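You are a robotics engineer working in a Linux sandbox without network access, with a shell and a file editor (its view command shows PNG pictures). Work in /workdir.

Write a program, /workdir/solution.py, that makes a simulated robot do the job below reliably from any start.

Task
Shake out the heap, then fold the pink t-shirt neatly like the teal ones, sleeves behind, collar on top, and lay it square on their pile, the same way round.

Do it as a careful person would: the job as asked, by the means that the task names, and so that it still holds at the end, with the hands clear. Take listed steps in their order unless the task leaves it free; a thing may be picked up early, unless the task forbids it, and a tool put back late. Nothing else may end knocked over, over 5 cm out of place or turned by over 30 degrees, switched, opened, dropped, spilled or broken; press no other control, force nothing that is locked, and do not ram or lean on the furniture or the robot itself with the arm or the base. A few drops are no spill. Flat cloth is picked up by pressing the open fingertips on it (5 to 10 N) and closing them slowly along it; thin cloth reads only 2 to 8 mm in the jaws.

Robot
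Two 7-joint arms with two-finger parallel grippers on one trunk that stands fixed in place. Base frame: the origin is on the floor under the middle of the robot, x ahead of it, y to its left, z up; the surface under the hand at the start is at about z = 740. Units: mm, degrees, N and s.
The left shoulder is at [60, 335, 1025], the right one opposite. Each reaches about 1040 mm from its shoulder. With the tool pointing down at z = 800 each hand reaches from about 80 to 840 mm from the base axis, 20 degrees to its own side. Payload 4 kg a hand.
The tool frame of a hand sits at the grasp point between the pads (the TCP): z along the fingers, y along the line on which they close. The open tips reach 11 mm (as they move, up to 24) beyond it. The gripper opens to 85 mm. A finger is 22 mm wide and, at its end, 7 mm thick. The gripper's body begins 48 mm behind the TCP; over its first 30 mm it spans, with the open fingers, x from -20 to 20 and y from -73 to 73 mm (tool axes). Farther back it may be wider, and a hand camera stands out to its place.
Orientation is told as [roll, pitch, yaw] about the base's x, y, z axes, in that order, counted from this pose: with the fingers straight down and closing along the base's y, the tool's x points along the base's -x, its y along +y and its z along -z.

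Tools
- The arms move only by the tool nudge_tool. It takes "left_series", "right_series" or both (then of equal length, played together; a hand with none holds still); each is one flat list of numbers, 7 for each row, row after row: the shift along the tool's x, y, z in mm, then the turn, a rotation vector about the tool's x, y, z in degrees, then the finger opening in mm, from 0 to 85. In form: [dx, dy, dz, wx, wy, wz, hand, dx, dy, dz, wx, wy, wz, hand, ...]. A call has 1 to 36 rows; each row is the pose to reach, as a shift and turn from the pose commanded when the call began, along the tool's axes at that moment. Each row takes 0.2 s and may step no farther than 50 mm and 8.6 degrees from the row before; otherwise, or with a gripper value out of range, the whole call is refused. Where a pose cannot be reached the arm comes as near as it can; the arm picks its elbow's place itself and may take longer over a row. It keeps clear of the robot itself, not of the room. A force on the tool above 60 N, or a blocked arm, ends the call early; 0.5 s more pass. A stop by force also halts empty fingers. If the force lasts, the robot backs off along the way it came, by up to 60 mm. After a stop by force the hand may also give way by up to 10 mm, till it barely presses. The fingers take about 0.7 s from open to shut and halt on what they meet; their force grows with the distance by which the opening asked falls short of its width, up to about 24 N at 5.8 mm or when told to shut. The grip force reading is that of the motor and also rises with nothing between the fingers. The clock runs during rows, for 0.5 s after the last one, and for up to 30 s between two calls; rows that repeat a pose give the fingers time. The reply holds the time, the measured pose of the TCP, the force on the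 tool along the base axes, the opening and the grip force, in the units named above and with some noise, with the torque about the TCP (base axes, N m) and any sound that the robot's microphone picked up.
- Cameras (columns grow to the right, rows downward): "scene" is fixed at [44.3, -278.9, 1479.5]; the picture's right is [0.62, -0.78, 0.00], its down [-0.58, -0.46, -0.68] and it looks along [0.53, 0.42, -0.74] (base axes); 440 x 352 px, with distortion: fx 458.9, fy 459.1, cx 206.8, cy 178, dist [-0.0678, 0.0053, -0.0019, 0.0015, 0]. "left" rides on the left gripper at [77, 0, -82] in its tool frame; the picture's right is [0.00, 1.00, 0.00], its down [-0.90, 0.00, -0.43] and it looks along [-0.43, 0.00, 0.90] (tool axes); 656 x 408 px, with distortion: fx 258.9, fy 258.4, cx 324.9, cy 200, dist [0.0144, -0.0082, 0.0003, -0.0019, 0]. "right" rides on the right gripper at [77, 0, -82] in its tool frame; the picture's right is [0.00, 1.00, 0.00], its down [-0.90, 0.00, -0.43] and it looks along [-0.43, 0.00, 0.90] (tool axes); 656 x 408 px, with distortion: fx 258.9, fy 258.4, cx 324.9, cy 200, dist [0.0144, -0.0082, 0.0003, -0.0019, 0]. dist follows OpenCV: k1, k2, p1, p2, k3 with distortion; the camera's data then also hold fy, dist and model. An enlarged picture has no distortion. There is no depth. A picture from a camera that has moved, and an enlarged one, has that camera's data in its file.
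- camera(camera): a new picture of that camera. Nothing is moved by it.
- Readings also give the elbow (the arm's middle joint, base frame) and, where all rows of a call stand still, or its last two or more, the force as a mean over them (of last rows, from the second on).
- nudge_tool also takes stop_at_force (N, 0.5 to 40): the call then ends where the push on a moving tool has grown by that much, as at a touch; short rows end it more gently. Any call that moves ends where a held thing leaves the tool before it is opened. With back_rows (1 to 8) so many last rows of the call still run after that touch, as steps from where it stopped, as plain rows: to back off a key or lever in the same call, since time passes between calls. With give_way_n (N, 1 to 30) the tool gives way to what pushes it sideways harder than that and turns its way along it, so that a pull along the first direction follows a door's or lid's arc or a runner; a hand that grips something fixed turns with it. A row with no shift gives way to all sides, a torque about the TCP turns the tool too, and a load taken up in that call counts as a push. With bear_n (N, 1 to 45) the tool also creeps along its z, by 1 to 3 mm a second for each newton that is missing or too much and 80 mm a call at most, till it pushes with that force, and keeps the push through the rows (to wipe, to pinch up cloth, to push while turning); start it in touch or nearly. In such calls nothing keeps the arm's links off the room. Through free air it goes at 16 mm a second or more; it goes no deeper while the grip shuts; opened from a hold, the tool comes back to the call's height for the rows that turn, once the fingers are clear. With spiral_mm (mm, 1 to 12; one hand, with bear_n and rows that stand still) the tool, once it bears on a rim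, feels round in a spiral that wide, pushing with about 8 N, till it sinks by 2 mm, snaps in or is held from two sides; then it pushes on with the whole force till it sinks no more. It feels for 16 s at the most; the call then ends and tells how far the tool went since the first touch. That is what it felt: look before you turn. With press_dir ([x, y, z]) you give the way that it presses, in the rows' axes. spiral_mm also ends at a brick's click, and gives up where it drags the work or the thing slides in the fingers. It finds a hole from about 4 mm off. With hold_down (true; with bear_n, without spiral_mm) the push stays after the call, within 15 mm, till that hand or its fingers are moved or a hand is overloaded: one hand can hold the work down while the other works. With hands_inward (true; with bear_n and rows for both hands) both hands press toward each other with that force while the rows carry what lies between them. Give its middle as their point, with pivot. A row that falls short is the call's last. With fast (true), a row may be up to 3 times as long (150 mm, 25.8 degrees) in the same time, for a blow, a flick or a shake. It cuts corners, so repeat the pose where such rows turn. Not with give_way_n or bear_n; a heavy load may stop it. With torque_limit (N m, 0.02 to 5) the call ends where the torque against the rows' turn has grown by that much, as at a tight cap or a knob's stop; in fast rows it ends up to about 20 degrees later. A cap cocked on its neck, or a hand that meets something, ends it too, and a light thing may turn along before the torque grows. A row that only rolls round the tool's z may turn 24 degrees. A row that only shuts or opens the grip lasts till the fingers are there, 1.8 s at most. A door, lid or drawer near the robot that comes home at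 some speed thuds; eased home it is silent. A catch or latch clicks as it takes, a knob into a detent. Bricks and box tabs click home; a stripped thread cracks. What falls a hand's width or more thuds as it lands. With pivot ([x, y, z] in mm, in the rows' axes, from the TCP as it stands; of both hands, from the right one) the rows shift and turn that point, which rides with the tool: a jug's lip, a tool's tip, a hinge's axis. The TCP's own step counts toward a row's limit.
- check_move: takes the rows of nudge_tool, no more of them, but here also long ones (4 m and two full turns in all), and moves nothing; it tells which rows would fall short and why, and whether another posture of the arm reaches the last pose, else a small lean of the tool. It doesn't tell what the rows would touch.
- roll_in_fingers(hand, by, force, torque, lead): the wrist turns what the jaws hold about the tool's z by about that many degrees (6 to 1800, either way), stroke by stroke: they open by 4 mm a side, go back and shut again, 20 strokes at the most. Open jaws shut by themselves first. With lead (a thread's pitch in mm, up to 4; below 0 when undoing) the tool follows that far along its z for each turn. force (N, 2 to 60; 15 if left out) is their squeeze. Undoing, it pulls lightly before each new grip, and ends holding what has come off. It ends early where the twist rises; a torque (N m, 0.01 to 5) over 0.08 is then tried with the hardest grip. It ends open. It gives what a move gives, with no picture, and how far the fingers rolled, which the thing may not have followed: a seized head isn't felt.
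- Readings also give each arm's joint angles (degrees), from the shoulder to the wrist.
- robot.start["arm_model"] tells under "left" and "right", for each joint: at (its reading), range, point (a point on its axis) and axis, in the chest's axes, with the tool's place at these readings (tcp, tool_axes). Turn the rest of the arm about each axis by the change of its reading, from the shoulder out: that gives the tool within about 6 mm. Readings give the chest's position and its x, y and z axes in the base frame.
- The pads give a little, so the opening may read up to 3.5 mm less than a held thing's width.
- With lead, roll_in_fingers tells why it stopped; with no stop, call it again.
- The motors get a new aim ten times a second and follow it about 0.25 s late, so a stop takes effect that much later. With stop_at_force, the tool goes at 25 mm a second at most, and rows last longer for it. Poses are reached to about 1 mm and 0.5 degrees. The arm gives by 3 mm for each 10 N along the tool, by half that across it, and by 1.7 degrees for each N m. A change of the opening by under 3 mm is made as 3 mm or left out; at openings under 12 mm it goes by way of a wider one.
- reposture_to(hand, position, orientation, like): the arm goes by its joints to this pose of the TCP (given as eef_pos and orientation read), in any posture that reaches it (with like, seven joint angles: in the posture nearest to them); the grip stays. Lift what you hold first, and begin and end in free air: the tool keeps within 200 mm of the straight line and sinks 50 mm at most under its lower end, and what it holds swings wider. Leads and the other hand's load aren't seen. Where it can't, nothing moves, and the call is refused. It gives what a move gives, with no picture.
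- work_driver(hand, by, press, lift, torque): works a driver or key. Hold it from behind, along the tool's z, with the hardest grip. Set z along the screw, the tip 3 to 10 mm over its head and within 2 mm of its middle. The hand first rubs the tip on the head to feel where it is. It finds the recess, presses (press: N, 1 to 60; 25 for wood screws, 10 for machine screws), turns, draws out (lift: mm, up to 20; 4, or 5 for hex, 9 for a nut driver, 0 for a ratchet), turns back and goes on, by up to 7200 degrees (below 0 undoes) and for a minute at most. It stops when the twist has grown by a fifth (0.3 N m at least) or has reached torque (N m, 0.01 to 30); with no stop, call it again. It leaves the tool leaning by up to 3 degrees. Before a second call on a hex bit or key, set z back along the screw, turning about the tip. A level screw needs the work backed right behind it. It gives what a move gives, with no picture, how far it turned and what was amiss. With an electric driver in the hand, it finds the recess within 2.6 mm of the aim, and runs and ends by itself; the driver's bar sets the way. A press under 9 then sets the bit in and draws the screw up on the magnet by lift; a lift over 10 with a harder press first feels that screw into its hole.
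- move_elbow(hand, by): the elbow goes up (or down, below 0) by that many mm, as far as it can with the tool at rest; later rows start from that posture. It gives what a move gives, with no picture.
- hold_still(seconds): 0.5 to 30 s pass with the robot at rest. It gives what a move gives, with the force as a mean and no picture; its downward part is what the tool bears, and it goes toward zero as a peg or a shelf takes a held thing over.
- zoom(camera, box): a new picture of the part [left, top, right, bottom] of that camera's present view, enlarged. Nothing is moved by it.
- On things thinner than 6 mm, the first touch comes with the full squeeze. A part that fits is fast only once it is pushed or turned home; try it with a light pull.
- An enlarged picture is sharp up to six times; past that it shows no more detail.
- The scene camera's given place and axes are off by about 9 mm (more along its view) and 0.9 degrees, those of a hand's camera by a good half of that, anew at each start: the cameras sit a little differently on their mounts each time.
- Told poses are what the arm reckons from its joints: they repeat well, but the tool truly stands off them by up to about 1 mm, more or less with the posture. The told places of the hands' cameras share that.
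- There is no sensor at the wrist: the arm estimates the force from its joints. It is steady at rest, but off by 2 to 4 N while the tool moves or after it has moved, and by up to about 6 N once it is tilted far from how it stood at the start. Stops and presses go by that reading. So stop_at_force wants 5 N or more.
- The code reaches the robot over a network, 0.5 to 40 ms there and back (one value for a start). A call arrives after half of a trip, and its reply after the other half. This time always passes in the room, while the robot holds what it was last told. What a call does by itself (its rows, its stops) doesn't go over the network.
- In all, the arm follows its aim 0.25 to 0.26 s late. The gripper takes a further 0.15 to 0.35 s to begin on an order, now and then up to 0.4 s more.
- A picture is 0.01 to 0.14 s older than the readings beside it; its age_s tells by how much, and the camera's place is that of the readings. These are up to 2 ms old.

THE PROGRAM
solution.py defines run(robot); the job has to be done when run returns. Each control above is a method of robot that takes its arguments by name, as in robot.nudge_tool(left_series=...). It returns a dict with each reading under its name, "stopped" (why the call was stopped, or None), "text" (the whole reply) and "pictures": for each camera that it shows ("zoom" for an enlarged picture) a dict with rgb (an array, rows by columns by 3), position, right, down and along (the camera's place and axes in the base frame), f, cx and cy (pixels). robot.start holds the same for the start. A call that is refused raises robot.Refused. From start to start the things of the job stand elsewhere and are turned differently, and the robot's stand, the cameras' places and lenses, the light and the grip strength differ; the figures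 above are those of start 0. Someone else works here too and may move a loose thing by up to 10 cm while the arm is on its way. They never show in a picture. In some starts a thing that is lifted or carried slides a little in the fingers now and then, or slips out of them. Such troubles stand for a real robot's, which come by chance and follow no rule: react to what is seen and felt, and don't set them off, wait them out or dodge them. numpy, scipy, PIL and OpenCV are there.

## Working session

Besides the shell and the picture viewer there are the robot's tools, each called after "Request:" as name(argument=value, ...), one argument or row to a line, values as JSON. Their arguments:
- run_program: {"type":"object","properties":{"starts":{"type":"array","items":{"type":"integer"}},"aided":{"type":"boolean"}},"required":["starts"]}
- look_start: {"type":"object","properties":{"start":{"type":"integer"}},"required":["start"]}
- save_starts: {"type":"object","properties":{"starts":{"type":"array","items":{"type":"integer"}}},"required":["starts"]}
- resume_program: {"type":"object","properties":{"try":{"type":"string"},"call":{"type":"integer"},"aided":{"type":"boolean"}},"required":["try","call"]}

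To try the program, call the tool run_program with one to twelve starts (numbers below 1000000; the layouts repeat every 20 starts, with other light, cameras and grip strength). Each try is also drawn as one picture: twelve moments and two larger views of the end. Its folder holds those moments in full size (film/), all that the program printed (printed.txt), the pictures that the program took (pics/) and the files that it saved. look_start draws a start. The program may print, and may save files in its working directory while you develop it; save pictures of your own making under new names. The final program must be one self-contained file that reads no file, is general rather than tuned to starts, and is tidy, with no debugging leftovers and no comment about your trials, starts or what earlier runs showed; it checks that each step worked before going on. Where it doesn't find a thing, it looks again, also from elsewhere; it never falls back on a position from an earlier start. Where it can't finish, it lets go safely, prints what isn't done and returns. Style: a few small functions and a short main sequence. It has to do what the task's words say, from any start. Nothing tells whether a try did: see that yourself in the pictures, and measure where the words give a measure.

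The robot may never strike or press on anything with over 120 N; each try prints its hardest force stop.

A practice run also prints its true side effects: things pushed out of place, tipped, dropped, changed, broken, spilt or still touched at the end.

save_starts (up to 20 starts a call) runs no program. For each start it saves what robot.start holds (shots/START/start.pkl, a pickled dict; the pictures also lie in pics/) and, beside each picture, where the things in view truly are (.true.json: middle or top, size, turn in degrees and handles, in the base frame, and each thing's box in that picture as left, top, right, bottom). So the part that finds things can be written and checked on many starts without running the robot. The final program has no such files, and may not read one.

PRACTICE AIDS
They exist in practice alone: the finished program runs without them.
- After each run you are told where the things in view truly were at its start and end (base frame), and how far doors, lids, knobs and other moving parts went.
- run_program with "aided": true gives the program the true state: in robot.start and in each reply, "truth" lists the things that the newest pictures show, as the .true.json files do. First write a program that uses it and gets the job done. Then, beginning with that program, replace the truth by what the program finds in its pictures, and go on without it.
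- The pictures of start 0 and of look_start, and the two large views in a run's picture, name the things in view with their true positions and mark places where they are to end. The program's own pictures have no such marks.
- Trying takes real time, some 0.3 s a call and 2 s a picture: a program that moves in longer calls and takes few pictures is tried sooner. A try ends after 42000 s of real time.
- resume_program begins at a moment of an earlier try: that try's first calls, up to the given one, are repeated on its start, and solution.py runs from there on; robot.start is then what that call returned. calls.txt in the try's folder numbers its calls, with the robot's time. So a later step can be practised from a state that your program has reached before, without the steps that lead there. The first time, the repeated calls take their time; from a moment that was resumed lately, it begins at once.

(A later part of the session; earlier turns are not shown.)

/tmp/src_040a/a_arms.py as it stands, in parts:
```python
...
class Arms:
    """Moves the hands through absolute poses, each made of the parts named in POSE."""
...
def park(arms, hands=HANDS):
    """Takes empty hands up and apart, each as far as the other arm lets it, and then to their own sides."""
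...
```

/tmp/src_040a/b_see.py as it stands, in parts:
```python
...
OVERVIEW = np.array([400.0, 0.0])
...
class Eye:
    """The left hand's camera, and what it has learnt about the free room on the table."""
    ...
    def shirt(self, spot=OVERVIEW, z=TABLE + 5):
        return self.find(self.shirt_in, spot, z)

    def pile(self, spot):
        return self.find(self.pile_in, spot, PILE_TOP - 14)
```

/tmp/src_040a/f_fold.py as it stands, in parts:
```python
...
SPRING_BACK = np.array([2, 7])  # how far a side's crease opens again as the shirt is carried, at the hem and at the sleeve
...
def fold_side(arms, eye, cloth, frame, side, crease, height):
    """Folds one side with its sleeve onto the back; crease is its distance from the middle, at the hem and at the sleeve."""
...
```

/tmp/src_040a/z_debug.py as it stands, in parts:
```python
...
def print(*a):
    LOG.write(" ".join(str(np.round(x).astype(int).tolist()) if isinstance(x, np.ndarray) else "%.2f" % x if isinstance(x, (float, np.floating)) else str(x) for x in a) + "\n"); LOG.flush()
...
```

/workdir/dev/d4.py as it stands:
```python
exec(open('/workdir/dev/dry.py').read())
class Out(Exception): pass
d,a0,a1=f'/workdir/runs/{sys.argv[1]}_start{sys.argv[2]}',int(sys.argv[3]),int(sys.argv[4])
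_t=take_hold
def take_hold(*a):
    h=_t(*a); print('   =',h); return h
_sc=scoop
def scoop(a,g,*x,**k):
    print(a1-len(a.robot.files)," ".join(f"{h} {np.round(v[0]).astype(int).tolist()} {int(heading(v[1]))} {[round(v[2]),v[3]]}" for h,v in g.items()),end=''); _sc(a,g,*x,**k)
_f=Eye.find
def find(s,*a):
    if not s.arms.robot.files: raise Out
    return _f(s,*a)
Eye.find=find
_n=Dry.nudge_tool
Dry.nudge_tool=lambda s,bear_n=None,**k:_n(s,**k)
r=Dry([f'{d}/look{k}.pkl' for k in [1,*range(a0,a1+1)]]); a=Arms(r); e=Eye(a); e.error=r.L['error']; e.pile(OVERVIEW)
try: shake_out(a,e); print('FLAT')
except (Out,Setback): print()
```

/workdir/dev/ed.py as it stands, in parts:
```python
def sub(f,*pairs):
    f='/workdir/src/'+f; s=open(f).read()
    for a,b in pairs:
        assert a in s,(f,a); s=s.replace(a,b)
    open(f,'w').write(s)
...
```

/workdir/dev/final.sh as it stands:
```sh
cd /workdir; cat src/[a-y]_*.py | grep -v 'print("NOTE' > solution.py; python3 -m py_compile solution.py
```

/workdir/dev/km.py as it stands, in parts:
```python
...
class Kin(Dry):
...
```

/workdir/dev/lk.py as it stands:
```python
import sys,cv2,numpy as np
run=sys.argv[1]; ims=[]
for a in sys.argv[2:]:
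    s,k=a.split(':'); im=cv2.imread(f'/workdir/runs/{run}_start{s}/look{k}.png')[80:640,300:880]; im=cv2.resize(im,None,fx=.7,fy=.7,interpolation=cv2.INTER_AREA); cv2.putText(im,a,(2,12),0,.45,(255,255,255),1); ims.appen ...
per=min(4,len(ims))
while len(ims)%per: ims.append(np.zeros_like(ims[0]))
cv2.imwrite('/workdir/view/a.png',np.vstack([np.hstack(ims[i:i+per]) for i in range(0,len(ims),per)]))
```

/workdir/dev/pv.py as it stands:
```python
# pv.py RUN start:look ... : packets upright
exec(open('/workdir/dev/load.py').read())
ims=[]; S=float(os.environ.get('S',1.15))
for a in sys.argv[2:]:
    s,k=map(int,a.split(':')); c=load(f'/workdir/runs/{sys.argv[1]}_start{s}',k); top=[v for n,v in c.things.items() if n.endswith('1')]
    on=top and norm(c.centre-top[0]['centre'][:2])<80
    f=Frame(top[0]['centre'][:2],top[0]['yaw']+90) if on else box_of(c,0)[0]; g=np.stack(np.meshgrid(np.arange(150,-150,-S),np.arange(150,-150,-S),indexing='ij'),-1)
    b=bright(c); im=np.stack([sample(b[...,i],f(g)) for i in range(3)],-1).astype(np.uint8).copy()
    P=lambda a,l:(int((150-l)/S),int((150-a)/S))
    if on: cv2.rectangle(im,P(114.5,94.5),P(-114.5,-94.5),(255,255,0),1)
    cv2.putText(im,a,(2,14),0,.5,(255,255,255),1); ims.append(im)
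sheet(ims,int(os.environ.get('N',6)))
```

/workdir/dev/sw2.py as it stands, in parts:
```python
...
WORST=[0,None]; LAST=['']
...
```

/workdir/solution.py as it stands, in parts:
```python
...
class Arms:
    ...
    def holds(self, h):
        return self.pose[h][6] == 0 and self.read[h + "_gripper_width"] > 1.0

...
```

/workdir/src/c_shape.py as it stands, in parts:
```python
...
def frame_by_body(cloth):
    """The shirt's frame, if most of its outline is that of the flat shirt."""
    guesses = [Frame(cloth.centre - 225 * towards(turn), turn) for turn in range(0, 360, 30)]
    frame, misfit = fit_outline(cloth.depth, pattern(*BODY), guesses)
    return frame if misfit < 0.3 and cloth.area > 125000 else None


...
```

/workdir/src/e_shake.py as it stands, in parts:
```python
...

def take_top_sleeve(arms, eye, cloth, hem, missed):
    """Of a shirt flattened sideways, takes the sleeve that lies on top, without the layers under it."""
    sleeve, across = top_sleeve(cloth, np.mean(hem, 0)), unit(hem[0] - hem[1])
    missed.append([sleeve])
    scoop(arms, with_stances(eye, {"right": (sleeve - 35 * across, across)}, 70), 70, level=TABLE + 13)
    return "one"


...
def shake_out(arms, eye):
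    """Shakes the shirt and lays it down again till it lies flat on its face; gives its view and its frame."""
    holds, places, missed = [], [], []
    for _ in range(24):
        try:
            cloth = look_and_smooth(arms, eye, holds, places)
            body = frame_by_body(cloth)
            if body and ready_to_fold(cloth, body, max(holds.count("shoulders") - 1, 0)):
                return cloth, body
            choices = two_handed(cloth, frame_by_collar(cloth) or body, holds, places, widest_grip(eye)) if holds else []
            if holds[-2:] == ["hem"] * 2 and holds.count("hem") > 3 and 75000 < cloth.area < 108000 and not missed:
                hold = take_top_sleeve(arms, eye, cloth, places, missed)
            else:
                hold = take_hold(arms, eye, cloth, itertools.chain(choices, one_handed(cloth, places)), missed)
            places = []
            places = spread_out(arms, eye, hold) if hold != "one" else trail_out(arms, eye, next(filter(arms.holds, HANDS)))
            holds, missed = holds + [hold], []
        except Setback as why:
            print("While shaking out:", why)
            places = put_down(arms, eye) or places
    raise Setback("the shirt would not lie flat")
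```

View /workdir/view/a.png

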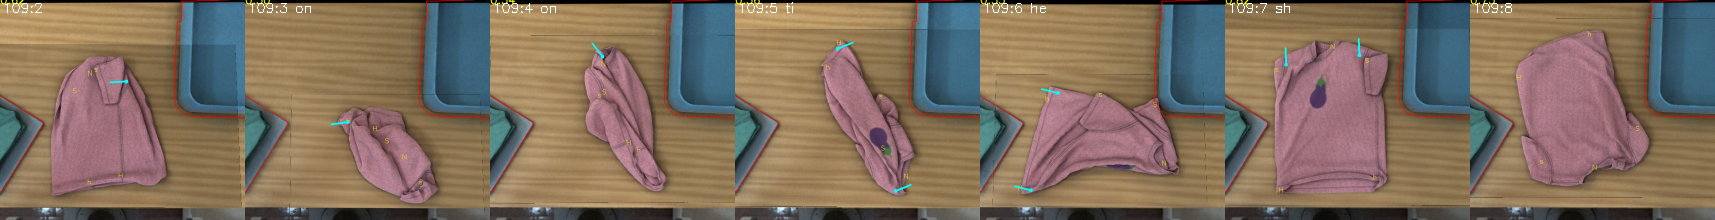

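```bash
cd /workdir; python3 - <<'E'
exec(open('/workdir/dev/ed.py').read())
sub('e_shake.py',('''            if holds[-2:] == ["hem"] * 2 and holds.count("hem") > 3 and 75000 < cloth.area < 108000 and not missed:
''','''            if lies_sideways(cloth, holds) and len(places) == 2 and not missed:
'''),('''def take_top_sleeve(arms, eye, cloth, hem, missed):
    """Of a shirt flattened sideways, takes the sleeve that lies on top, without the layers under it."""
''','''def lies_sideways(cloth, holds):
    """Whether the shirt stays narrow however often it is shaken by the hem, as when one sleeve lies over the other."""
    return holds[-2:] == ["hem"] * 2 and holds.count("hem") > 4 and 75000 < cloth.area < 108000


def take_top_sleeve(arms, eye, cloth, hem, missed):
    """Takes the sleeve that lies on top, without the layers under it."""
'''))
E
sh dev/final.sh; diff runs/038_start100/solution.py solution.py; (timeout 400 python3 dev/d1.py > /tmp/d1.txt 2>&1; timeout 150 python3 dev/d4.py 038 109 2 12 > /tmp/d4.txt 2>&1) & (timeout 500 python3 dev/d3.py 035 > /tmp/d3.txt 2>&1; timeout 200 python3 dev/sw3.py 2 > /tmp/sw.txt 2>&1); wait; grep -v '^[0-9]*$' /tmp/d1.txt | cut -c1-130 | head -40; cat /tmp/d4.txt /tmp/sw.txt; grep -v '^NOTE\|^ [0-9 ]' /tmp/d3.txt | head; grep -- '->' /tmp/d3.txt; python3 -m pyflakes solution.py 2>&1 | head -5
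```

```text
111a112,117
> def elbow_place(hand, position, axes):
>     swing, slope = elbow_up(hand, position, axes)[:2]
>     upper_arm = Rot.from_euler("ZY", [-swing * SIDE[hand], slope], degrees=True).apply([0, 0, UPPER_ARM])
>     return position - from_shoulder(hand, position) + upper_arm
> 
> 
117a124
>         self.extra_press = dict.fromkeys(HANDS, 0.0)
152c159,160
<         if self.read["right_elbow"][1] < self.wall + 190:
---
>         margin = 190 if self.pose["right"][2] < 900 else 270
>         if self.read["right_elbow"][1] < min(self.wall + margin, elbow_place("right", *self.measured("right"))[1] - 15):
553a562,568
> def top_sleeve(cloth, hem):
>     """The place, well away from the hem, that is most ringed with shadows, as a sleeve lying on top is."""
>     shade = np.clip(ndimage.grey_closing(cloth.light, 15) - cloth.light - 0.1, 0, 0.3) * (cloth.depth > 6)
>     possible = (norm(GRID - hem, axis=-1) > 260) & (cloth.depth > 30)
>     return GRID.reshape(-1, 2)[np.argmax(possible + blurred(shade, 30) - blurred(shade, 12) / 2)].astype(float)
> 
> 
572,574c587
<     """Points along the forearm and in the hand, the wrist last."""
<     swing, slope = elbow_up(hand, position, axes)[:2]
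<     upper_arm = Rot.from_euler("ZY", [-swing * SIDE[hand], slope], degrees=True).apply([0, 0, UPPER_ARM])
---
>     """Points along the forearm and in the hand, the elbow first and the wrist last."""
576c589,595
<     return np.vstack([np.linspace(position - from_shoulder(hand, position) + upper_arm, points[-1], 6)[:-1], points])
---
>     return np.vstack([np.linspace(elbow_place(hand, position, axes), points[-1], 6)[:-1], points])
> 
> 
> def elbow_drift(joints):
>     """How far the arm may swing its elbow outward by itself, as it does to get round a straight wrist."""
>     ahead, inward = joints[5] * towards(joints[4])
>     return max(-inward, 0) * 180 / max(ahead + 28, 8)
587,590c606,612
<         if (inset is not None and not any(strain(from_shoulder(hand, place) * k, axes) for k in (0.98, 1.008))
<                 and abs(elbow_up(hand, place, axes)[6]) < most_twist):
<             cost = abs(swing) + 1.3 * inset + abs(pitch) / 3 + abs(yaw - liked_yaw) / 8
<             found.append((cost, (inner - inset * outward, outward, yaw, pitch), bulk_of(hand, place + [0, 0, 165], axes)))
---
>         if inset is None or any(strain(from_shoulder(hand, place) * k, axes) for k in (0.98, 1.008)):
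>             continue
>         joints, bulk = elbow_up(hand, place, axes), bulk_of(hand, place + [0, 0, 165], axes)
>         drift = elbow_drift(joints) if hand == "right" else 0
>         if abs(joints[6]) < most_twist and bulk[0, 1] - drift > eye.arms.wall + 85:
>             cost = abs(swing) + 1.3 * inset + abs(pitch) / 3 + abs(yaw - liked_yaw) / 8 + max(drift - 45, 0) / 2
>             found.append((cost, (inner - inset * outward, outward, yaw, pitch), bulk))
633,634c655,659
<     """Takes hold of the cloth; grips is {hand: (place of the inner finger, outward direction, yaw, pitch)}."""
<     paths = {h: scoop_path(*grip, opening, level, thickness) for h, grip in grips.items()}
---
>     """Takes hold of the cloth; a hand that has just missed it presses on it harder.
> 
>     grips is {hand: (place of the inner finger, outward direction, yaw, pitch)}.
>     """
>     paths = {h: scoop_path(*grip, opening, level - arms.extra_press[h], thickness) for h, grip in grips.items()}
638a664,665
>     for h in grips:
>         arms.extra_press[h] = arms.extra_press[h] / 2 if arms.holds(h) else min(arms.extra_press[h] + 1, 3)
742,743c769,770
<             abreast(arms, start * 0.8 + middle * 0.2, 930, turn * 0.55, width * 0.97),
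<             abreast(arms, middle, height, 0, width * 0.97, tilt), step=100)
---
>             abreast(arms, start * 0.8 + middle * 0.2, 930, turn * 0.55, width * 0.97, 0), step=100)
>     arms.go(abreast(arms, middle, height, 0, width * 0.97, tilt), step=100)
922a950,962
> def lies_sideways(cloth, holds):
>     """Whether the shirt stays narrow however often it is shaken by the hem, as when one sleeve lies over the other."""
>     return holds[-2:] == ["hem"] * 2 and holds.count("hem") > 4 and 75000 < cloth.area < 108000
> 
> 
> def take_top_sleeve(arms, eye, cloth, hem, missed):
>     """Takes the sleeve that lies on top, without the layers under it."""
>     sleeve, across = top_sleeve(cloth, np.mean(hem, 0)), unit(hem[0] - hem[1])
>     missed.append([sleeve])
>     scoop(arms, with_stances(eye, {"right": (sleeve - 35 * across, across)}, 70), 70, level=TABLE + 13)
>     return "one"
> 
> 
956c996,999
<             hold = take_hold(arms, eye, cloth, itertools.chain(choices, one_handed(cloth, places)), missed)
---
>             if lies_sideways(cloth, holds) and len(places) == 2 and not missed:
>                 hold = take_top_sleeve(arms, eye, cloth, places, missed)
>             else:
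>                 hold = take_hold(arms, eye, cloth, itertools.chain(choices, one_handed(cloth, places)), missed)
018_start13 7 [730.  -8.] -176 [np.False_, np.False_, np.False_, np.False_, np.True_]
    [('left', [685, -153], 184, 30), ('right', [410, -258], -176, 6)]
  ok 0.2
    [('right', [665, 129], -176, 18), ('left', [427, 149], 194, 24)]
  ok 0.2
018_start13 6 [723.  -5.] -175 [np.True_, np.True_, np.True_, np.True_, np.True_]
    [('left', [679, -150], 185, 30), ('right', [405, -254], -175, 6)]
  ok 0.2
    [('right', [656, 129], -175, 18), ('left', [384, 151], 185, 6)]
  ok 0.2
018_start5 7 [737.   2.] 179 [np.False_, np.False_, np.True_, np.True_, np.True_]
    [('left', [680, -141], 149, 18), ('right', [410, -205], -191, 6)]
  ok 0.2
    [('right', [684, 145], -181, 24), ('left', [438, 210], 179, 12)]
  ok 0.1
018_start14 7 [745. -19.] -178 [np.False_, np.False_, np.False_, np.False_, np.False_]
    [('left', [695, -162], 172, 30), ('right', [427, -205], -178, 12)]
  ok 0.2
    [('right', [684, 121], -178, 24), ('left', [423, 143], 182, 18)]
  ok 0.2
018_start14 6 [729. -28.] 179 [np.False_, np.True_, np.True_, np.True_, np.True_]
    [('left', [672, -169], 179, 30), ('right', [399, -252], -181, 6)]
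  ok 0.2
    [('right', [675, 115], -181, 18), ('left', [413, 160], 179, 6)]
  ok 0.2
018_start5 6 [740.  49.] -173 [np.False_, np.False_, np.False_, np.False_, np.False_]
    [('left', [703, -93], 187, 24), ('right', [472, -169], -173, 24)]
  ok 0.2
    [('right', [668, 178], -173, 24), ('left', [421, 193], 187, 6)]
  ok 0.2
2 right [547, -60] -72 [-162, 0]   = one
3 left [570, -106] -81 [8, 0] right [323, -170] -81 [-172, 0]   = hem
4 left [336, 115] -177 [92, 0] right [343, -168] -177 [-88, 0]   = hem
5 left [344, 172] 72 [183, 0] right [613, 130] 72 [-7, -12]   = turn
6 left [344, 16] 92 [182, 0] right [612, 24] 92 [2, -6]   = hem
7 left [330, 135] -175 [94, 0] right [351, -152] -175 [-86, 0]   = hem
8 left [311, 123] -169 [101, 0] right [364, -163] -169 [-79, 0]   = hem
9 right [600, -71] 99 [-171, 0]10 left [576, -103] -64 [26, -6] right [371, -230] -64 [-154, 6]   = hem
11 left [327, 114] -172 [98, 0] right [364, -131] -172 [-82, 0]   = hem
12 right [624, -68] 96 [-174, 0]
hem -436 [ 501. -202.  930.] left [733, -128] [187, 30] right [491, -158] [-173, 24]
hem -459 [ 481. -108. 1132.] left [516, -8] [2, 6] right [324, -16] [-178, 18]
[-459. -396. -389. -384. -380. -335.]
035 40 14 SCOOP right [646, 156] 97 [-173, 18] left [369, 160] 97 [67, -24] 
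035 40 25 SCOOP right [644, 175] 99 [-170, 24] left [372, 163] 99 [70, -24] 
     -> right [646, 156] 97 [-173, 18] left [369, 160] 97 [67, -12] 0.1
     -> right [644, 175] 99 [-170, 24] left [372, 163] 99 [250, -12] 0.1
python3.13: No module named pyflakes
```

Request:
run_program(
  starts=[138,129,128,127,122,130,132,133,134,135,136,137],
  aided=false,
)

```text
start 138: the program ran to its end; ended at 3458 s after 1402 calls; force stops 0; side effects: none; picture: runs/041_start138/film.png
truly, at the start (base frame, mm): pink t-shirt middle [497.0, -48.0, 768.0], its own corners (two of the hem, then the upper outer ends) [[545.0, -93.0, 742.0], [559.0, -2.0, 742.0], [544.0, 36.0, 741.0], [499.0, -141.0, 741.0]], the middle of its top edge [418.0, 16.0, 742.0], 20% lying open; folded teal t-shirt middle [503.0, 327.0, 779.0], turned -90.0 degrees; folded teal t-shirt middle [513.0, 330.0, 758.0], turned -92.0 degrees; ironing pad middle [508.0, 332.0, 744.0], turned -91.0 degrees; washing tub middle [719.0, -386.0, 780.0], turned -174.0 degrees
truly, at the end (base frame, mm): pink t-shirt middle [504.0, 335.0, 801.0], its own corners (two of the hem, then the upper outer ends) [[591.0, 360.0, 802.0], [593.0, 289.0, 798.0], [569.0, 356.0, 812.0], [527.0, 399.0, 798.0]], the middle of its top edge [615.0, 340.0, 791.0], 29% lying open; washing tub middle [719.0, -386.0, 780.0], turned -174.0 degrees
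Setback: a side did not fold straight
While shaking out: the shirt slipped from a hand
Setback: the shirt would not lie flat
While shaking out: the shirt slipped from a hand
Setback: the shirt is not folded neatly
While shaking out: the jaws closed on nothing
While shaking out: the jaws closed on nothing
While shaking out: the jaws closed on nothing
While shaking out: the jaws closed on nothing
While shaking out: the jaws closed on nothing
While shaking out: the jaws closed on nothing
Done: the shirt lies folded on the pile.

start 129: the program ran to its end; ended at 777 s after 327 calls; force stops 0; side effects: none; picture: runs/041_start129/film.png
truly, at the start (base frame, mm): pink t-shirt middle [484.0, 19.0, 768.0], its own corners (two of the hem, then the upper outer ends) [[442.0, 69.0, 742.0], [417.0, -19.0, 742.0], [427.0, -58.0, 741.0], [493.0, 112.0, 741.0]], the middle of its top edge [555.0, -54.0, 742.0], 20% lying open; folded teal t-shirt middle [444.0, 331.0, 779.0], turned -120.0 degrees; folded teal t-shirt middle [453.0, 334.0, 758.0], turned -123.0 degrees; ironing pad middle [451.0, 333.0, 744.0], turned -122.0 degrees; washing tub middle [687.0, -342.0, 780.0], turned 178.0 degrees
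truly, at the end (base frame, mm): pink t-shirt middle [439.0, 334.0, 803.0], its own corners (two of the hem, then the upper outer ends) [[504.0, 310.0, 800.0], [493.0, 266.0, 800.0], [517.0, 337.0, 804.0], [467.0, 303.0, 794.0]], the middle of its top edge [536.0, 281.0, 791.0], 27% lying open; washing tub middle [687.0, -342.0, 780.0], turned 178.0 degrees
Done: the shirt lies folded on the pile.

start 128: the program ran to its end; ended at 1183 s after 469 calls; force stops 0; side effects: none; picture: runs/041_start128/film.png
truly, at the start (base frame, mm): pink t-shirt middle [435.0, -99.0, 768.0], its own corners (two of the hem, then the upper outer ends) [[409.0, -160.0, 742.0], [499.0, -142.0, 742.0], [530.0, -115.0, 741.0], [348.0, -133.0, 741.0]], the middle of its top edge [468.0, -3.0, 742.0], 20% lying open; folded teal t-shirt middle [423.0, 273.0, 779.0], turned -77.0 degrees; folded teal t-shirt middle [433.0, 285.0, 758.0], turned -80.0 degrees; ironing pad middle [427.0, 278.0, 744.0], turned -78.0 degrees
truly, at the end (base frame, mm): pink t-shirt middle [413.0, 274.0, 803.0], its own corners (two of the hem, then the upper outer ends) [[485.0, 322.0, 800.0], [505.0, 267.0, 800.0], [432.0, 333.0, 802.0], [460.0, 288.0, 794.0]], the middle of its top edge [524.0, 294.0, 791.0], 27% lying open; washing tub middle [691.0, -431.0, 780.0], turned 174.0 degrees
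Setback: the shirt is not folded neatly
Done: the shirt lies folded on the pile.

start 127: the program ran to its end; ended at 895 s after 361 calls; force stops 0; side effects: none; picture: runs/041_start127/film.png
truly, at the start (base frame, mm): pink t-shirt middle [479.0, 12.0, 768.0], its own corners (two of the hem, then the upper outer ends) [[414.0, 15.0, 742.0], [462.0, -63.0, 742.0], [497.0, -83.0, 741.0], [418.0, 82.0, 741.0]], the middle of its top edge [581.0, 14.0, 742.0], 20% lying open; folded teal t-shirt middle [448.0, 325.0, 779.0], turned -68.0 degrees; folded teal t-shirt middle [456.0, 333.0, 758.0], turned -71.0 degrees; ironing pad middle [451.0, 331.0, 744.0], turned -69.0 degrees; washing tub middle [694.0, -333.0, 780.0], turned -174.0 degrees
truly, at the end (base frame, mm): pink t-shirt middle [433.0, 328.0, 803.0], its own corners (two of the hem, then the upper outer ends) [[507.0, 387.0, 800.0], [508.0, 340.0, 806.0], [454.0, 394.0, 807.0], [461.0, 367.0, 798.0]], the middle of its top edge [541.0, 365.0, 791.0], 27% lying open; washing tub middle [694.0, -333.0, 780.0], turned -174.0 degrees
Done: the shirt lies folded on the pile.

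start 122: the program ran to its end; ended at 1990 s after 815 calls; force stops 0; side effects: none; picture: runs/041_start122/film.png
truly, at the start (base frame, mm): pink t-shirt middle [532.0, -48.0, 768.0], its own corners (two of the hem, then the upper outer ends) [[493.0, -100.0, 742.0], [584.0, -105.0, 742.0], [620.0, -87.0, 741.0], [440.0, -59.0, 741.0]], the middle of its top edge [589.0, 37.0, 742.0], 20% lying open; folded teal t-shirt middle [461.0, 344.0, 779.0], turned -96.0 degrees; folded teal t-shirt middle [471.0, 342.0, 758.0], turned -98.0 degrees; ironing pad middle [466.0, 348.0, 744.0], turned -97.0 degrees; washing tub middle [814.0, -412.0, 780.0], turned 178.0 degrees
truly, at the end (base frame, mm): pink t-shirt middle [454.0, 347.0, 802.0], its own corners (two of the hem, then the upper outer ends) [[529.0, 373.0, 801.0], [523.0, 309.0, 799.0], [517.0, 371.0, 808.0], [498.0, 386.0, 798.0]], the middle of its top edge [569.0, 339.0, 795.0], 29% lying open
Setback: a side did not fold straight
While shaking out: the jaws closed on nothing
Setback: stopped in row 2 (right hand): the arm was blocked (upper arm on something outside); the commanded pose is now the measured one
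Done: the shirt lies folded on the pile.

start 130: the program ran to its end; ended at 565 s after 220 calls; force stops 0; side effects: none; picture: runs/041_start130/film.png
truly, at the start (base frame, mm): pink t-shirt middle [429.0, -90.0, 768.0], its own corners (two of the hem, then the upper outer ends) [[364.0, -98.0, 742.0], [424.0, -167.0, 742.0], [463.0, -180.0, 741.0], [357.0, -31.0, 741.0]], the middle of its top edge [529.0, -71.0, 742.0], 20% lying open; washing tub middle [683.0, -444.0, 780.0], turned 179.0 degrees; folded teal t-shirt middle [431.0, 280.0, 779.0], turned -99.0 degrees; folded teal t-shirt middle [441.0, 277.0, 758.0], turned -101.0 degrees; ironing pad middle [437.0, 284.0, 744.0], turned -100.0 degrees
truly, at the end (base frame, mm): pink t-shirt middle [420.0, 282.0, 802.0], its own corners (two of the hem, then the upper outer ends) [[508.0, 298.0, 800.0], [489.0, 262.0, 802.0], [466.0, 325.0, 806.0], [459.0, 301.0, 797.0]], the middle of its top edge [533.0, 258.0, 791.0], 27% lying open; washing tub middle [683.0, -444.0, 780.0], turned 179.0 degrees
Done: the shirt lies folded on the pile.

start 132: the program ran to its end; ended at 755 s after 301 calls; force stops 0; side effects: none; picture: runs/041_start132/film.png
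truly, at the start (base frame, mm): pink t-shirt middle [500.0, -94.0, 768.0], its own corners (two of the hem, then the upper outer ends) [[563.0, -113.0, 742.0], [535.0, -26.0, 742.0], [506.0, 2.0, 741.0], [542.0, -177.0, 741.0]], the middle of its top edge [401.0, -71.0, 742.0], 20% lying open; folded teal t-shirt middle [484.0, 264.0, 779.0], turned -79.0 degrees; folded teal t-shirt middle [495.0, 276.0, 758.0], turned -82.0 degrees; ironing pad middle [488.0, 270.0, 744.0], turned -81.0 degrees; washing tub middle [741.0, -437.0, 780.0], turned 170.0 degrees
truly, at the end (base frame, mm): pink t-shirt middle [473.0, 266.0, 802.0], its own corners (two of the hem, then the upper outer ends) [[543.0, 287.0, 798.0], [565.0, 231.0, 798.0], [506.0, 289.0, 810.0], [528.0, 266.0, 795.0]], the middle of its top edge [587.0, 283.0, 791.0], 30% lying open; washing tub middle [741.0, -437.0, 780.0], turned 170.0 degrees
Done: the shirt lies folded on the pile.

start 133: the program ran to its end; ended at 1638 s after 669 calls; force stops 0; side effects: none; picture: runs/041_start133/film.png
truly, at the start (base frame, mm): pink t-shirt middle [481.0, -35.0, 768.0], its own corners (two of the hem, then the upper outer ends) [[420.0, -9.0, 742.0], [438.0, -99.0, 742.0], [465.0, -129.0, 741.0], [447.0, 52.0, 741.0]], the middle of its top edge [577.0, -68.0, 742.0], 20% lying open; folded teal t-shirt middle [404.0, 338.0, 779.0], turned -100.0 degrees; folded teal t-shirt middle [414.0, 336.0, 758.0], turned -102.0 degrees; ironing pad middle [410.0, 342.0, 744.0], turned -101.0 degrees; washing tub middle [707.0, -375.0, 780.0], turned -179.0 degrees
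truly, at the end (base frame, mm): pink t-shirt middle [399.0, 340.0, 803.0], its own corners (two of the hem, then the upper outer ends) [[492.0, 352.0, 803.0], [479.0, 308.0, 801.0], [446.0, 371.0, 811.0], [453.0, 336.0, 796.0]], the middle of its top edge [507.0, 311.0, 791.0], 27% lying open; washing tub middle [707.0, -375.0, 780.0], turned -179.0 degrees
Setback: a side did not fold straight
Done: the shirt lies folded on the pile.

start 134: the program ran to its end; ended at 781 s after 321 calls; force stops 0; side effects: none; picture: runs/041_start134/film.png
truly, at the start (base frame, mm): pink t-shirt middle [479.0, -41.0, 768.0], its own corners (two of the hem, then the upper outer ends) [[415.0, -53.0, 742.0], [480.0, -118.0, 742.0], [519.0, -128.0, 741.0], [403.0, 13.0, 741.0]], the middle of its top edge [578.0, -15.0, 742.0], 20% lying open; folded teal t-shirt middle [420.0, 350.0, 779.0], turned -88.0 degrees; folded teal t-shirt middle [430.0, 355.0, 758.0], turned -91.0 degrees; ironing pad middle [425.0, 355.0, 744.0], turned -90.0 degrees; washing tub middle [727.0, -384.0, 780.0], turned -174.0 degrees
truly, at the end (base frame, mm): pink t-shirt middle [412.0, 355.0, 803.0], its own corners (two of the hem, then the upper outer ends) [[476.0, 375.0, 801.0], [474.0, 315.0, 798.0], [437.0, 391.0, 819.0], [464.0, 362.0, 796.0]], the middle of its top edge [528.0, 355.0, 791.0], 28% lying open; washing tub middle [727.0, -384.0, 780.0], turned -174.0 degrees
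Done: the shirt lies folded on the pile.

start 135: the program ran to its end; ended at 832 s after 342 calls; force stops 0; side effects: none; picture: runs/041_start135/film.png
truly, at the start (base frame, mm): pink t-shirt middle [447.0, -48.0, 768.0], its own corners (two of the hem, then the upper outer ends) [[494.0, -94.0, 742.0], [509.0, -3.0, 742.0], [495.0, 35.0, 741.0], [448.0, -142.0, 741.0]], the middle of its top edge [369.0, 17.0, 742.0], 20% lying open; folded teal t-shirt middle [456.0, 294.0, 779.0], turned -123.0 degrees; folded teal t-shirt middle [464.0, 296.0, 758.0], turned -125.0 degrees; ironing pad middle [462.0, 295.0, 744.0], turned -124.0 degrees
truly, at the end (base frame, mm): pink t-shirt middle [451.0, 301.0, 801.0], its own corners (two of the hem, then the upper outer ends) [[533.0, 275.0, 797.0], [500.0, 226.0, 799.0], [513.0, 296.0, 810.0], [510.0, 305.0, 798.0]], the middle of its top edge [543.0, 237.0, 791.0], 29% lying open; washing tub middle [698.0, -401.0, 780.0], turned -180.0 degrees
While shaking out: the jaws closed on nothing
Done: the shirt lies folded on the pile.

start 136: the program ran to its end; ended at 2085 s after 854 calls; force stops 0; side effects: none; picture: runs/041_start136/film.png
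truly, at the start (base frame, mm): pink t-shirt middle [430.0, -44.0, 768.0], its own corners (two of the hem, then the upper outer ends) [[373.0, -77.0, 742.0], [456.0, -117.0, 742.0], [496.0, -114.0, 741.0], [340.0, -19.0, 741.0]], the middle of its top edge [515.0, 13.0, 742.0], 20% lying open; folded teal t-shirt middle [411.0, 373.0, 779.0], turned -92.0 degrees; folded teal t-shirt middle [421.0, 374.0, 758.0], turned -95.0 degrees; ironing pad middle [416.0, 377.0, 744.0], turned -93.0 degrees; washing tub middle [683.0, -395.0, 780.0], turned -178.0 degrees
truly, at the end (base frame, mm): pink t-shirt middle [400.0, 377.0, 802.0], its own corners (two of the hem, then the upper outer ends) [[484.0, 406.0, 800.0], [478.0, 336.0, 801.0], [441.0, 429.0, 806.0], [444.0, 402.0, 797.0]], the middle of its top edge [514.0, 367.0, 791.0], 27% lying open; washing tub middle [683.0, -395.0, 780.0], turned -178.0 degrees
Setback: the shirt is not folded neatly
Setback: the shirt is not folded neatly
Done: the shirt lies folded on the pile.

start 137: the program ran to its end; ended at 578 s after 245 calls; force stops 0; side effects: none; picture: runs/041_start137/film.png
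truly, at the start (base frame, mm): pink t-shirt middle [499.0, -33.0, 768.0], its own corners (two of the hem, then the upper outer ends) [[545.0, 13.0, 742.0], [455.0, 31.0, 742.0], [417.0, 18.0, 741.0], [592.0, -35.0, 741.0]], the middle of its top edge [431.0, -109.0, 742.0], 20% lying open; folded teal t-shirt middle [475.0, 361.0, 779.0], turned -108.0 degrees; folded teal t-shirt middle [484.0, 363.0, 758.0], turned -111.0 degrees; ironing pad middle [481.0, 364.0, 744.0], turned -109.0 degrees; washing tub middle [711.0, -373.0, 780.0], turned -178.0 degrees
truly, at the end (base frame, mm): pink t-shirt middle [468.0, 363.0, 803.0], its own corners (two of the hem, then the upper outer ends) [[554.0, 362.0, 805.0], [547.0, 310.0, 798.0], [537.0, 365.0, 808.0], [498.0, 451.0, 802.0]], the middle of its top edge [570.0, 326.0, 791.0], 28% lying open; washing tub middle [711.0, -373.0, 780.0], turned -178.0 degrees
Done: the shirt lies folded on the pile.
```

```bash
cd /workdir; md5sum solution.py runs/041_start122/solution.py; cp -r src /tmp/src_041; timeout 560 python3 dev/rb.py 041 | cut -c1-1300
```

```text
348baf78d85489b5cc9f6f9fcf154b5d  solution.py
348baf78d85489b5cc9f6f9fcf154b5d  runs/041_start122/solution.py
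122: wall -562 1(013):T38 2(018):29 3(037):64 4(070):65 5(095):125 6(120):120u 7(142):120u 8(166):121 9(177):130 10(198):134 11(220):135 12(242):139 13(263):145u 14(283):133 15(304):143 16(324):147 17(340):110 18(356):77 19(362):77 20(374):77 21(389):50 22(415):83u 23(435):122u 24(456):118 25(467):122 26(487):139 27(507):135 28(528):137 29(548):151u 30(568):134 31(587):139 32(607):146 33(627):148 34(648):113 35(663):60 36(687):100 37(710):129 38(730):95 39(749):140u 40(772):128 41(792):139 42(813):150 43(828):116 44(844):78 45(859):T38 46(863):41u 47(881):@41u
127: wall -509 1(013):T37 2(019):29 3(038):49 4(076):50u 5(094):55 6(125):103 7(148):139 8(175):133 9(198):133 10(221):141 11(243):132 12(254):133 13(274):147u 14(298):135 15(319):144 16(342):148 17(359):110 18(375):72 19(391):T37 20(395):39u 21(413):@37u
128: wall -599 1(013):T37 2(018):29 3(037):53 4(072):84 5(098):114u 6(121):105 7(145):121u 8(167):126u 9(189):116 10(210):142u 11(232):117 12(253):143 13(274):145 14(290):106 15(306):70 16(322):T37 17(326):36 18(333):35 19(348):59u 20(377):74u 21(398):121u 22(418):128 23(438):141 24(458):148 25(474):110 26(490):73 27(506):T37 28(510):39u 29(527):@38u
129: wall -505 1(013):T37 2(018):29 3(037):50u 4(070):108 5(095):115u 6(121):102 7(145):114u 8(169):122u 9(191):117u 10(214):118 11(236):131u 12(260):126 13(283):139 14(305):145 15(322):108 16(338):73 17(354):T37 18(358):39u 19(376):@38u
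130: wall -599 1(013):T37 2(018):29 3(038):54u 4(072):89 5(097):136u 6(121):124 7(145):134 8(167):143 9(189):146 10(208):110 11(224):74 12(241):T37 13(245):39u 14(264):@39u
132: wall -599 1(012):T38 2(017):30 3(037):66 4(066):93 5(091):100u 6(107):67 7(137):85 8(159):107u 9(183):117 10(204):125 11(215):130 12(236):138 13(258):140 14(278):144 15(295):110 16(311):78 17(327):T38 18(331):41u 19(349):@43u
133: wall -553 1(013):T36 2(018):29 3(038):51u 4(071):75u 5(099):96 6(124):88u 7(151):95u 8(177):91 9(199):115u 10(222):106 11(244):118u 12(266):119 13(288):123 14(310):128 15(330):129u 16(352):121 17(373):128 18(395):133 19(416):137 20(436):140u 21(459):127 22(480):137 23(495):101 24(501):101 25(515):60 26(540):99 27(564):121u 28(583):119 29(594):124 30(614):129 31(625):137 32(644):144 33(665):145 34(680):108 35(696):73 36(712):T36 37(716):39u 38(733):@37u
134: wall -552 1(013):T37 2(018):28 3(037):55 4(072):85 5(097):137u 6(122):124 7(146):136 8(169):141 9(191):140 10(214):142 11(236):142 12(256):146u 13(279):129 14(301):140 15(317):109 16(333):74 17(349):T37 18(353):39u 19(371):@38u
135: wall -564 1(013):T38 2(018):30 3(037):60 4(071):64 5(101):117 6(126):108u 7(143):109u 8(168):110 9(190):123u 10(212):137u 11(235):127 12(257):138 13(279):140 14(300):143 15(322):148 16(338):114 17(354):81 18(370):T38 19(374):42u 20(392):@42u
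136: wall -559 1(013):T37 2(018):29 3(037):57 4(070):89 5(094):110u 6(117):116u 7(142):102 8(166):116u 9(188):110 10(211):129u 11(234):122 12(255):136 13(276):133 14(297):140 15(317):141 16(337):136u 17(358):132 18(378):147 19(394):109 20(409):75 21(425):T37 22(429):38u 23(447):@40u 24(457):@40u 25(472):39 26(487):51u 27(513):135 28(533):92 29(553):136u 30(576):128 31(596):139 32(616):140 33(636):142 34(651):108 35(667):75 36(682):T37 37(686):40u 38(704):@40u 39(713):@40u 40(729):42u 41(750):68u 42(776):105 43(795):139u 44(815):127 45(834):140 46(854):146 47(869):109 48(884):73 49(900):T37 50(904):39u 51(921):@38u
137: wall -559 1(013):T37 2(018):30 3(037):54u 4(070):78u 5(101):115 6(125):126u 7(151):116 8(174):138 9(195):145 10(216):148 11(233):111 12(249):76 13(266):T38 14(270):40u 15(288):@40u
138: wall -571 1(013):T39 2(018):30 3(038):58 4(070):88 5(094):130u 6(120):117 7(132):121 8(155):135 9(176):142 10(199):149 11(215):115 12(232):83 13(238):83 14(254):63 15(280):79 16(304):123 17(324):91 18(345):130u 19(368):129 20(389):139 21(400):136 22(421):147 23(441):146 24(462):148 25(482):144 26(502):142u 27(522):66u 28(546):87u 29(566):151 30(587):97u 31(601):37u 32(616):50 33(639):96 34(664):130u 35(687):143 36(706):94 37(726):142u 38(746):128 39(761):90 40(784):99 41(804):55 42(828):104 43(850):125u 44(872):89 45(891):140u 46(913):134 47(933):143 48(952):147 49(972):150 50(987):116 51(1002):81 52(1018):T39 53(1022):43u 54(1039):@45u 55(1058):T39 56(1062):46u 57(1068):46u 58(1082):55 59(1105):81 60(1125):150u 61(1139):149u 62(1154):150u 63(1174):148u 64(1188):147u 65(1203):146u 66(1223):149u 67(1238):148u 68(1252):147u 69(1272):129 70(1292):150u 71(1312):114 72(1333):138 73(1353):149 74(1373):145 75(1393):149 76(1414):153 77(1429):117 78(1444):82 79(1459):T39 80(1463):43u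 81(1481):@43u
```

```bash
cd /workdir; cat dev/fm.py; timeout 500 python3 dev/fm.py 041
```

```text
# end state against the true pile
exec(open('/workdir/dev/load.py').read())
for d in runs(sys.argv[1]):
    k=len(glob.glob(d+'/look*.pkl')); c=load(d,k); t=c.things['teal1']; f=Frame(t['centre'][:2],t['yaw']+90); b,s=box_of(c,f.turn)
    o=f.local(c.outline); print(num(d),'size',s.round(),'turn',b.turn-f.turn,'edges far,left,near,right',np.r_[o.max(0)-[114.5,94.5],-o.min(0)-[114.5,94.5]].round(),'out',round(sticking_out(c,b,s),1),'fill',round(c.area/s.prod(),2))
122 size [226. 193.] turn -0.5 edges far,left,near,right [4. 2. 0. 7.] out 6.0 fill 0.96
127 size [220. 179.] turn 0.5 edges far,left,near,right [-4.  2.  3. -8.] out 6.2 fill 0.95
128 size [223. 183.] turn 2.5 edges far,left,near,right [-0.  3.  4. -4.] out 10.2 fill 0.95
129 size [218. 187.] turn 0.5 edges far,left,near,right [-3. -2. -0.  3.] out 8.3 fill 0.95
130 size [222. 184.] turn -0.5 edges far,left,near,right [-1. -3.  2.  2.] out 5.4 fill 0.96
132 size [229. 201.] turn -0.5 edges far,left,near,right [3. 9. 4. 8.] out 6.2 fill 0.95
133 size [218. 188.] turn -1.5 edges far,left,near,right [ 1. -1. -6.  7.] out 11.5 fill 0.93
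134 size [226. 180.] turn -1.5 edges far,left,near,right [ 8. -2. -4. -2.] out 2.4 fill 0.96
135 size [224. 193.] turn 0.0 edges far,left,near,right [1. 8. 1. 2.] out 4.1 fill 0.97
136 size [225. 180.] turn 0.0 edges far,left,near,right [ 1. -0.  3. -5.] out 4.1 fill 0.96
137 size [222. 197.] turn -1.0 edges far,left,near,right [ 1.  6. -1. 12.] out 9.1 fill 0.93
138 size [227. 200.] turn 0.0 edges far,left,near,right [12. 14. -6.  4.] out 6.0 fill 0.96
```

```bash
cd /workdir; S=0.9 N=4 python3 dev/pv.py 041 138:81 129:19 128:29 127:21 122:47 130:14 132:19 133:38 134:19 135:20 136:51 137:15; cp view/a.png view/b.png; python3 dev/lk.py 041 122:33 122:34 122:35 122:36; grep -n 'camera' runs/041_start122/calls.txt | sed -n 33,37p; sed -n 575,615p runs/041_start122/calls.txt | tr '\n' ';'
```

```text
567:567 1374.2 s camera
588:588 1441.1 s camera
602:602 1472.8 s camera
625:625 1525.1 s camera
648:648 1573.0 s camera
575 1402.5 s nudge_tool;576 1404.3 s nudge_tool;577 1406.6 s move_elbow;578 1410.0 s nudge_tool;579 1413.0 s move_elbow;580 1415.3 s nudge_tool;581 1416.7 s nudge_tool;582 1417.5 s move_elbow;583 1418.6 s nudge_tool;584 1429.5 s reposture_to;585 1435.3 s reposture_to;586 1439.6 s reposture_to;587 1441.1 s nudge_tool;588 1441.1 s camera;589 1441.8 s zoom;590 1446.4 s reposture_to;591 1450.0 s reposture_to;592 1451.9 s nudge_tool;593 1454.4 s nudge_tool;594 1457.5 s nudge_tool;595 1459.0 s nudge_tool;596 1463.2 s nudge_tool;597 1464.9 s nudge_tool;598 1465.8 s nudge_tool;599 1467.8 s reposture_to;600 1472.1 s reposture_to;601 1472.8 s nudge_tool;602 1472.8 s camera;603 1473.4 s zoom;604 1478.2 s reposture_to;605 1484.4 s reposture_to;606 1486.5 s reposture_to;607 1487.8 s nudge_tool;608 1491.0 s nudge_tool;609 1492.6 s nudge_tool;610 1493.4 s move_elbow;611 1494.9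 s nudge_tool;612 1495.7 s move_elbow;613 1497.4 s nudge_tool;614 1498.2 s move_elbow;615 1500.5 s nudge_tool;
```

View /workdir/view/b.png

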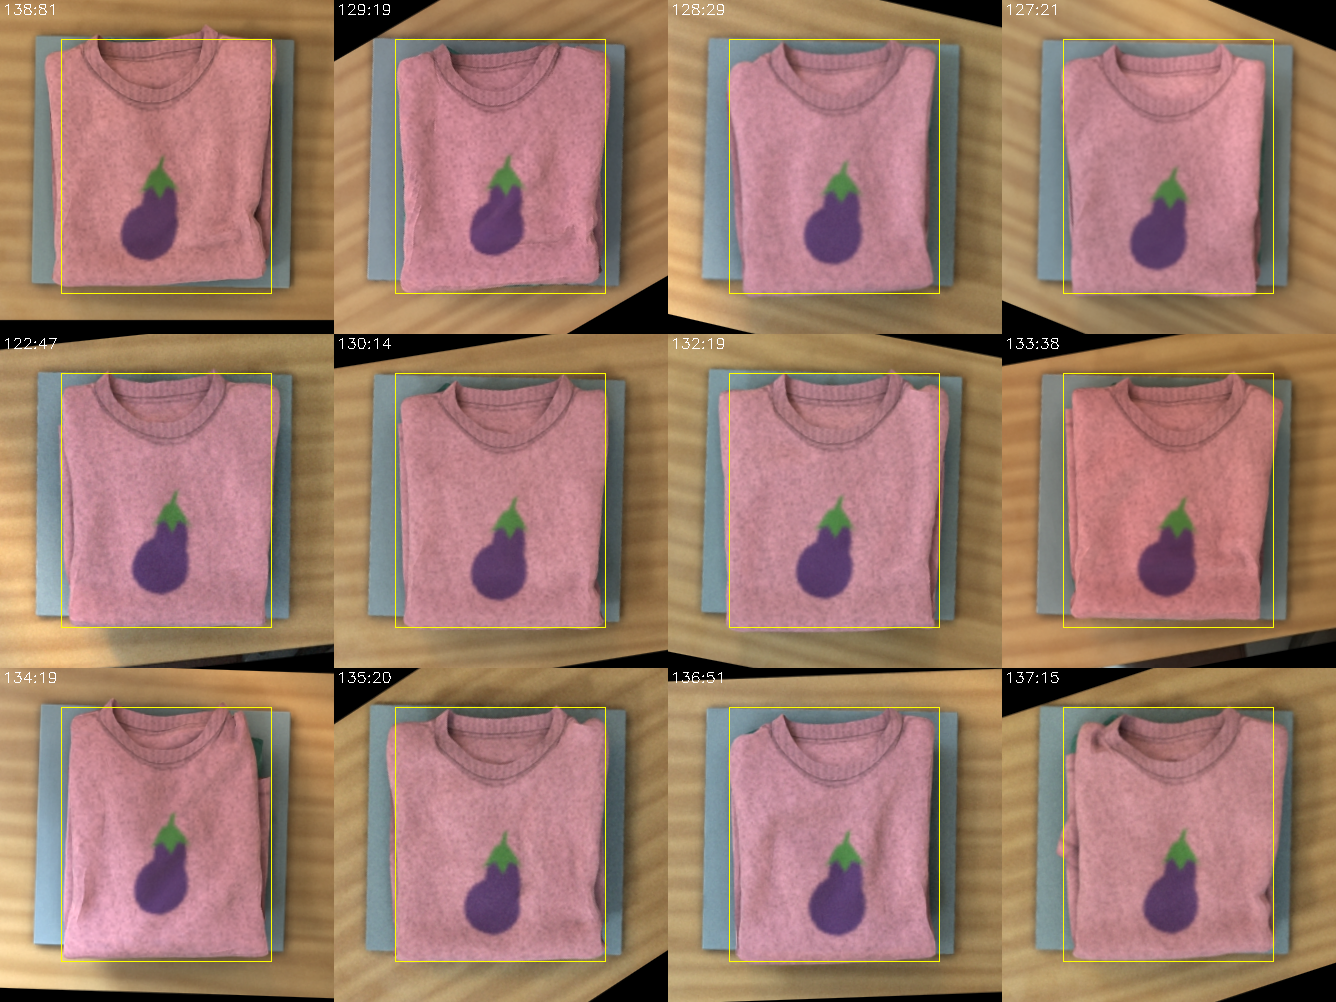

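View /workdir/view/a.png

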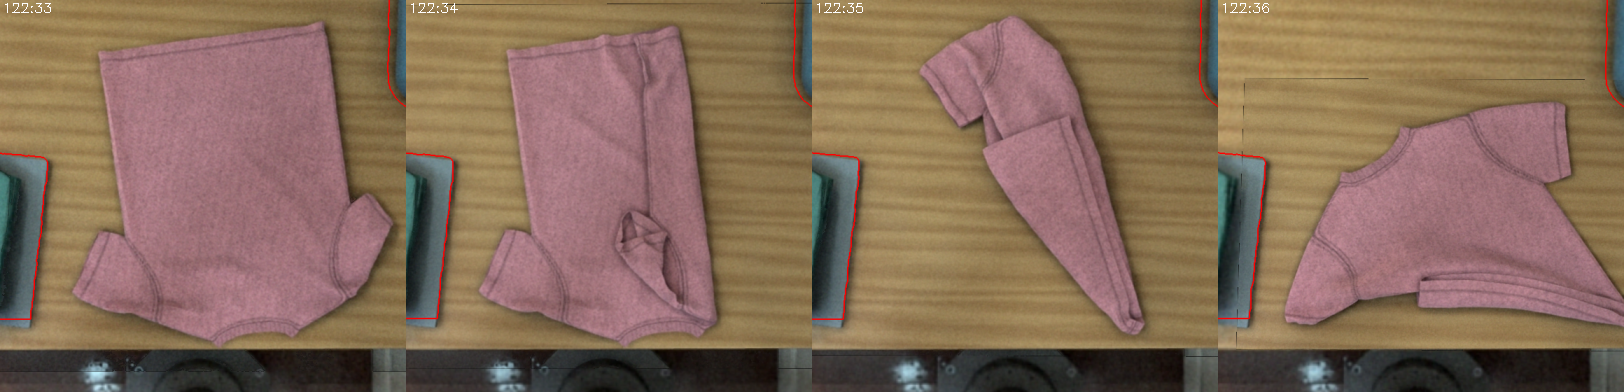

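```bash
cd /workdir; sed -n 566,588p runs/041_start122/calls.txt | tr '\n' ';'; echo; cat > /tmp/t.py <<'E'
import os; os.environ['V']='1'
exec(open('/workdir/dev/sw2.py').read().split("for d in [f'/workdir/runs")[0])
Eye.find=_f; np.set_printoptions(suppress=True,linewidth=170)
for s,k in ((122,33),(122,42),(122,16)):
    d=f'/workdir/runs/041_start{s}'; r=Kin([f'{d}/look{j}.pkl' for j in (1,2,k-1,k)]); a=Arms(r); e=Eye(a); e.error=r.L['error']; park(a); e.pile(OVERVIEW); e.shirt(); e.shirt(); c=e.shirt(); f=frame_by_body(c)
    WORST[0]=0; fold_side(a,e,c,f,1,94.5-SPRING_BACK,18); print(s,k,'wall',a.wall,LAST[0],WORST)
E
python3 /tmp/t.py; for d in runs/041_*; do echo -n "$(basename $d):$(awk '{if($4=="move_elbow" && $2-p>1.8) n++; p=$2} END{print n+0}' $d/calls.txt) "; done
```

```text
566 1374.2 s nudge_tool;567 1374.2 s camera;568 1374.8 s zoom;569 1379.6 s reposture_to;570 1383.8 s reposture_to;571 1386.8 s reposture_to;572 1388.2 s nudge_tool;573 1390.7 s nudge_tool;574 1397.0 s nudge_tool;575 1402.5 s nudge_tool;576 1404.3 s nudge_tool;577 1406.6 s move_elbow;578 1410.0 s nudge_tool;579 1413.0 s move_elbow;580 1415.3 s nudge_tool;581 1416.7 s nudge_tool;582 1417.5 s move_elbow;583 1418.6 s nudge_tool;584 1429.5 s reposture_to;585 1435.3 s reposture_to;586 1439.6 s reposture_to;587 1441.1 s nudge_tool;588 1441.1 s camera;
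     [ 476. -278.  865.] [   0.   18. -172.] -316 [  8.  20.  -0. 125.  -0.  17.   1.]
     [ 473. -258.  764.] [   0.   18. -171.] -283 [ 12.  36.   1. 130.  -2.  -4.  -1.]
     [440. -25. 782.] [   0.   18. -172.] -93 [ 62.  41.  22. 113. -14.  14. -26.]
     [ 462. -180.  884.] [   0.   18. -172.] -239 [ 41.  20.  21. 121.  -7.  22.  -8.]
122 33 wall -562 left [711, -171] [178, 36] right [480, -256] [-172, 18] [np.float64(-315.5053927393889), array([ 476., -278.,  865.])]
     [ 426. -297.  865.] [   0.    6. -177.] -320 [  6.  20.   0. 122.   1.  32.  -3.]
     [ 425. -276.  763.] [   0.    6. -176.] -291 [ 11.  35.   1. 127.  -0.  12.  -5.]
     [410. -11. 781.] [  -0.    6. -177.] -114 [ 53.  41.  12. 105.  -7.  31. -36.]
     [ 420. -188.  883.] [  -0.    6. -176.] -258 [ 32.  20.  11. 117.  -3.  38. -17.]
122 42 wall -562 left [705, -186] [173, 36] right [428, -276] [-177, 6] [np.float64(-319.55184220975093), array([ 426., -297.,  865.])]
     [ 469. -277.  865.] [   0.   18. -175.] -312 [  9.  20.   1. 126.   3.  16.  -6.]
     [ 466. -257.  764.] [  -0.   18. -174.] -270 [ 15.  36.   4. 131.   1.  -5.  -8.]
     [445. -25. 782.] [  -0.   18. -175.] -91 [ 62.  41.  22. 112. -10.  16. -31.]
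     [ 459. -179.  884.] [  -0.   18. -174.] -237 [ 42.  20.  21. 122.  -4.  22. -15.]
122 16 wall -561 left [706, -183] [175, 36] right [474, -256] [-175, 18] [np.float64(-311.6307915053784), array([ 469., -277.,  865.])]
041_start122:2 041_start127:0 041_start128:0 041_start129:1 041_start130:1 041_start132:0 041_start133:2 041_start134:0 041_start135:1 041_start136:0 041_start137:0 041_start138:0 
```

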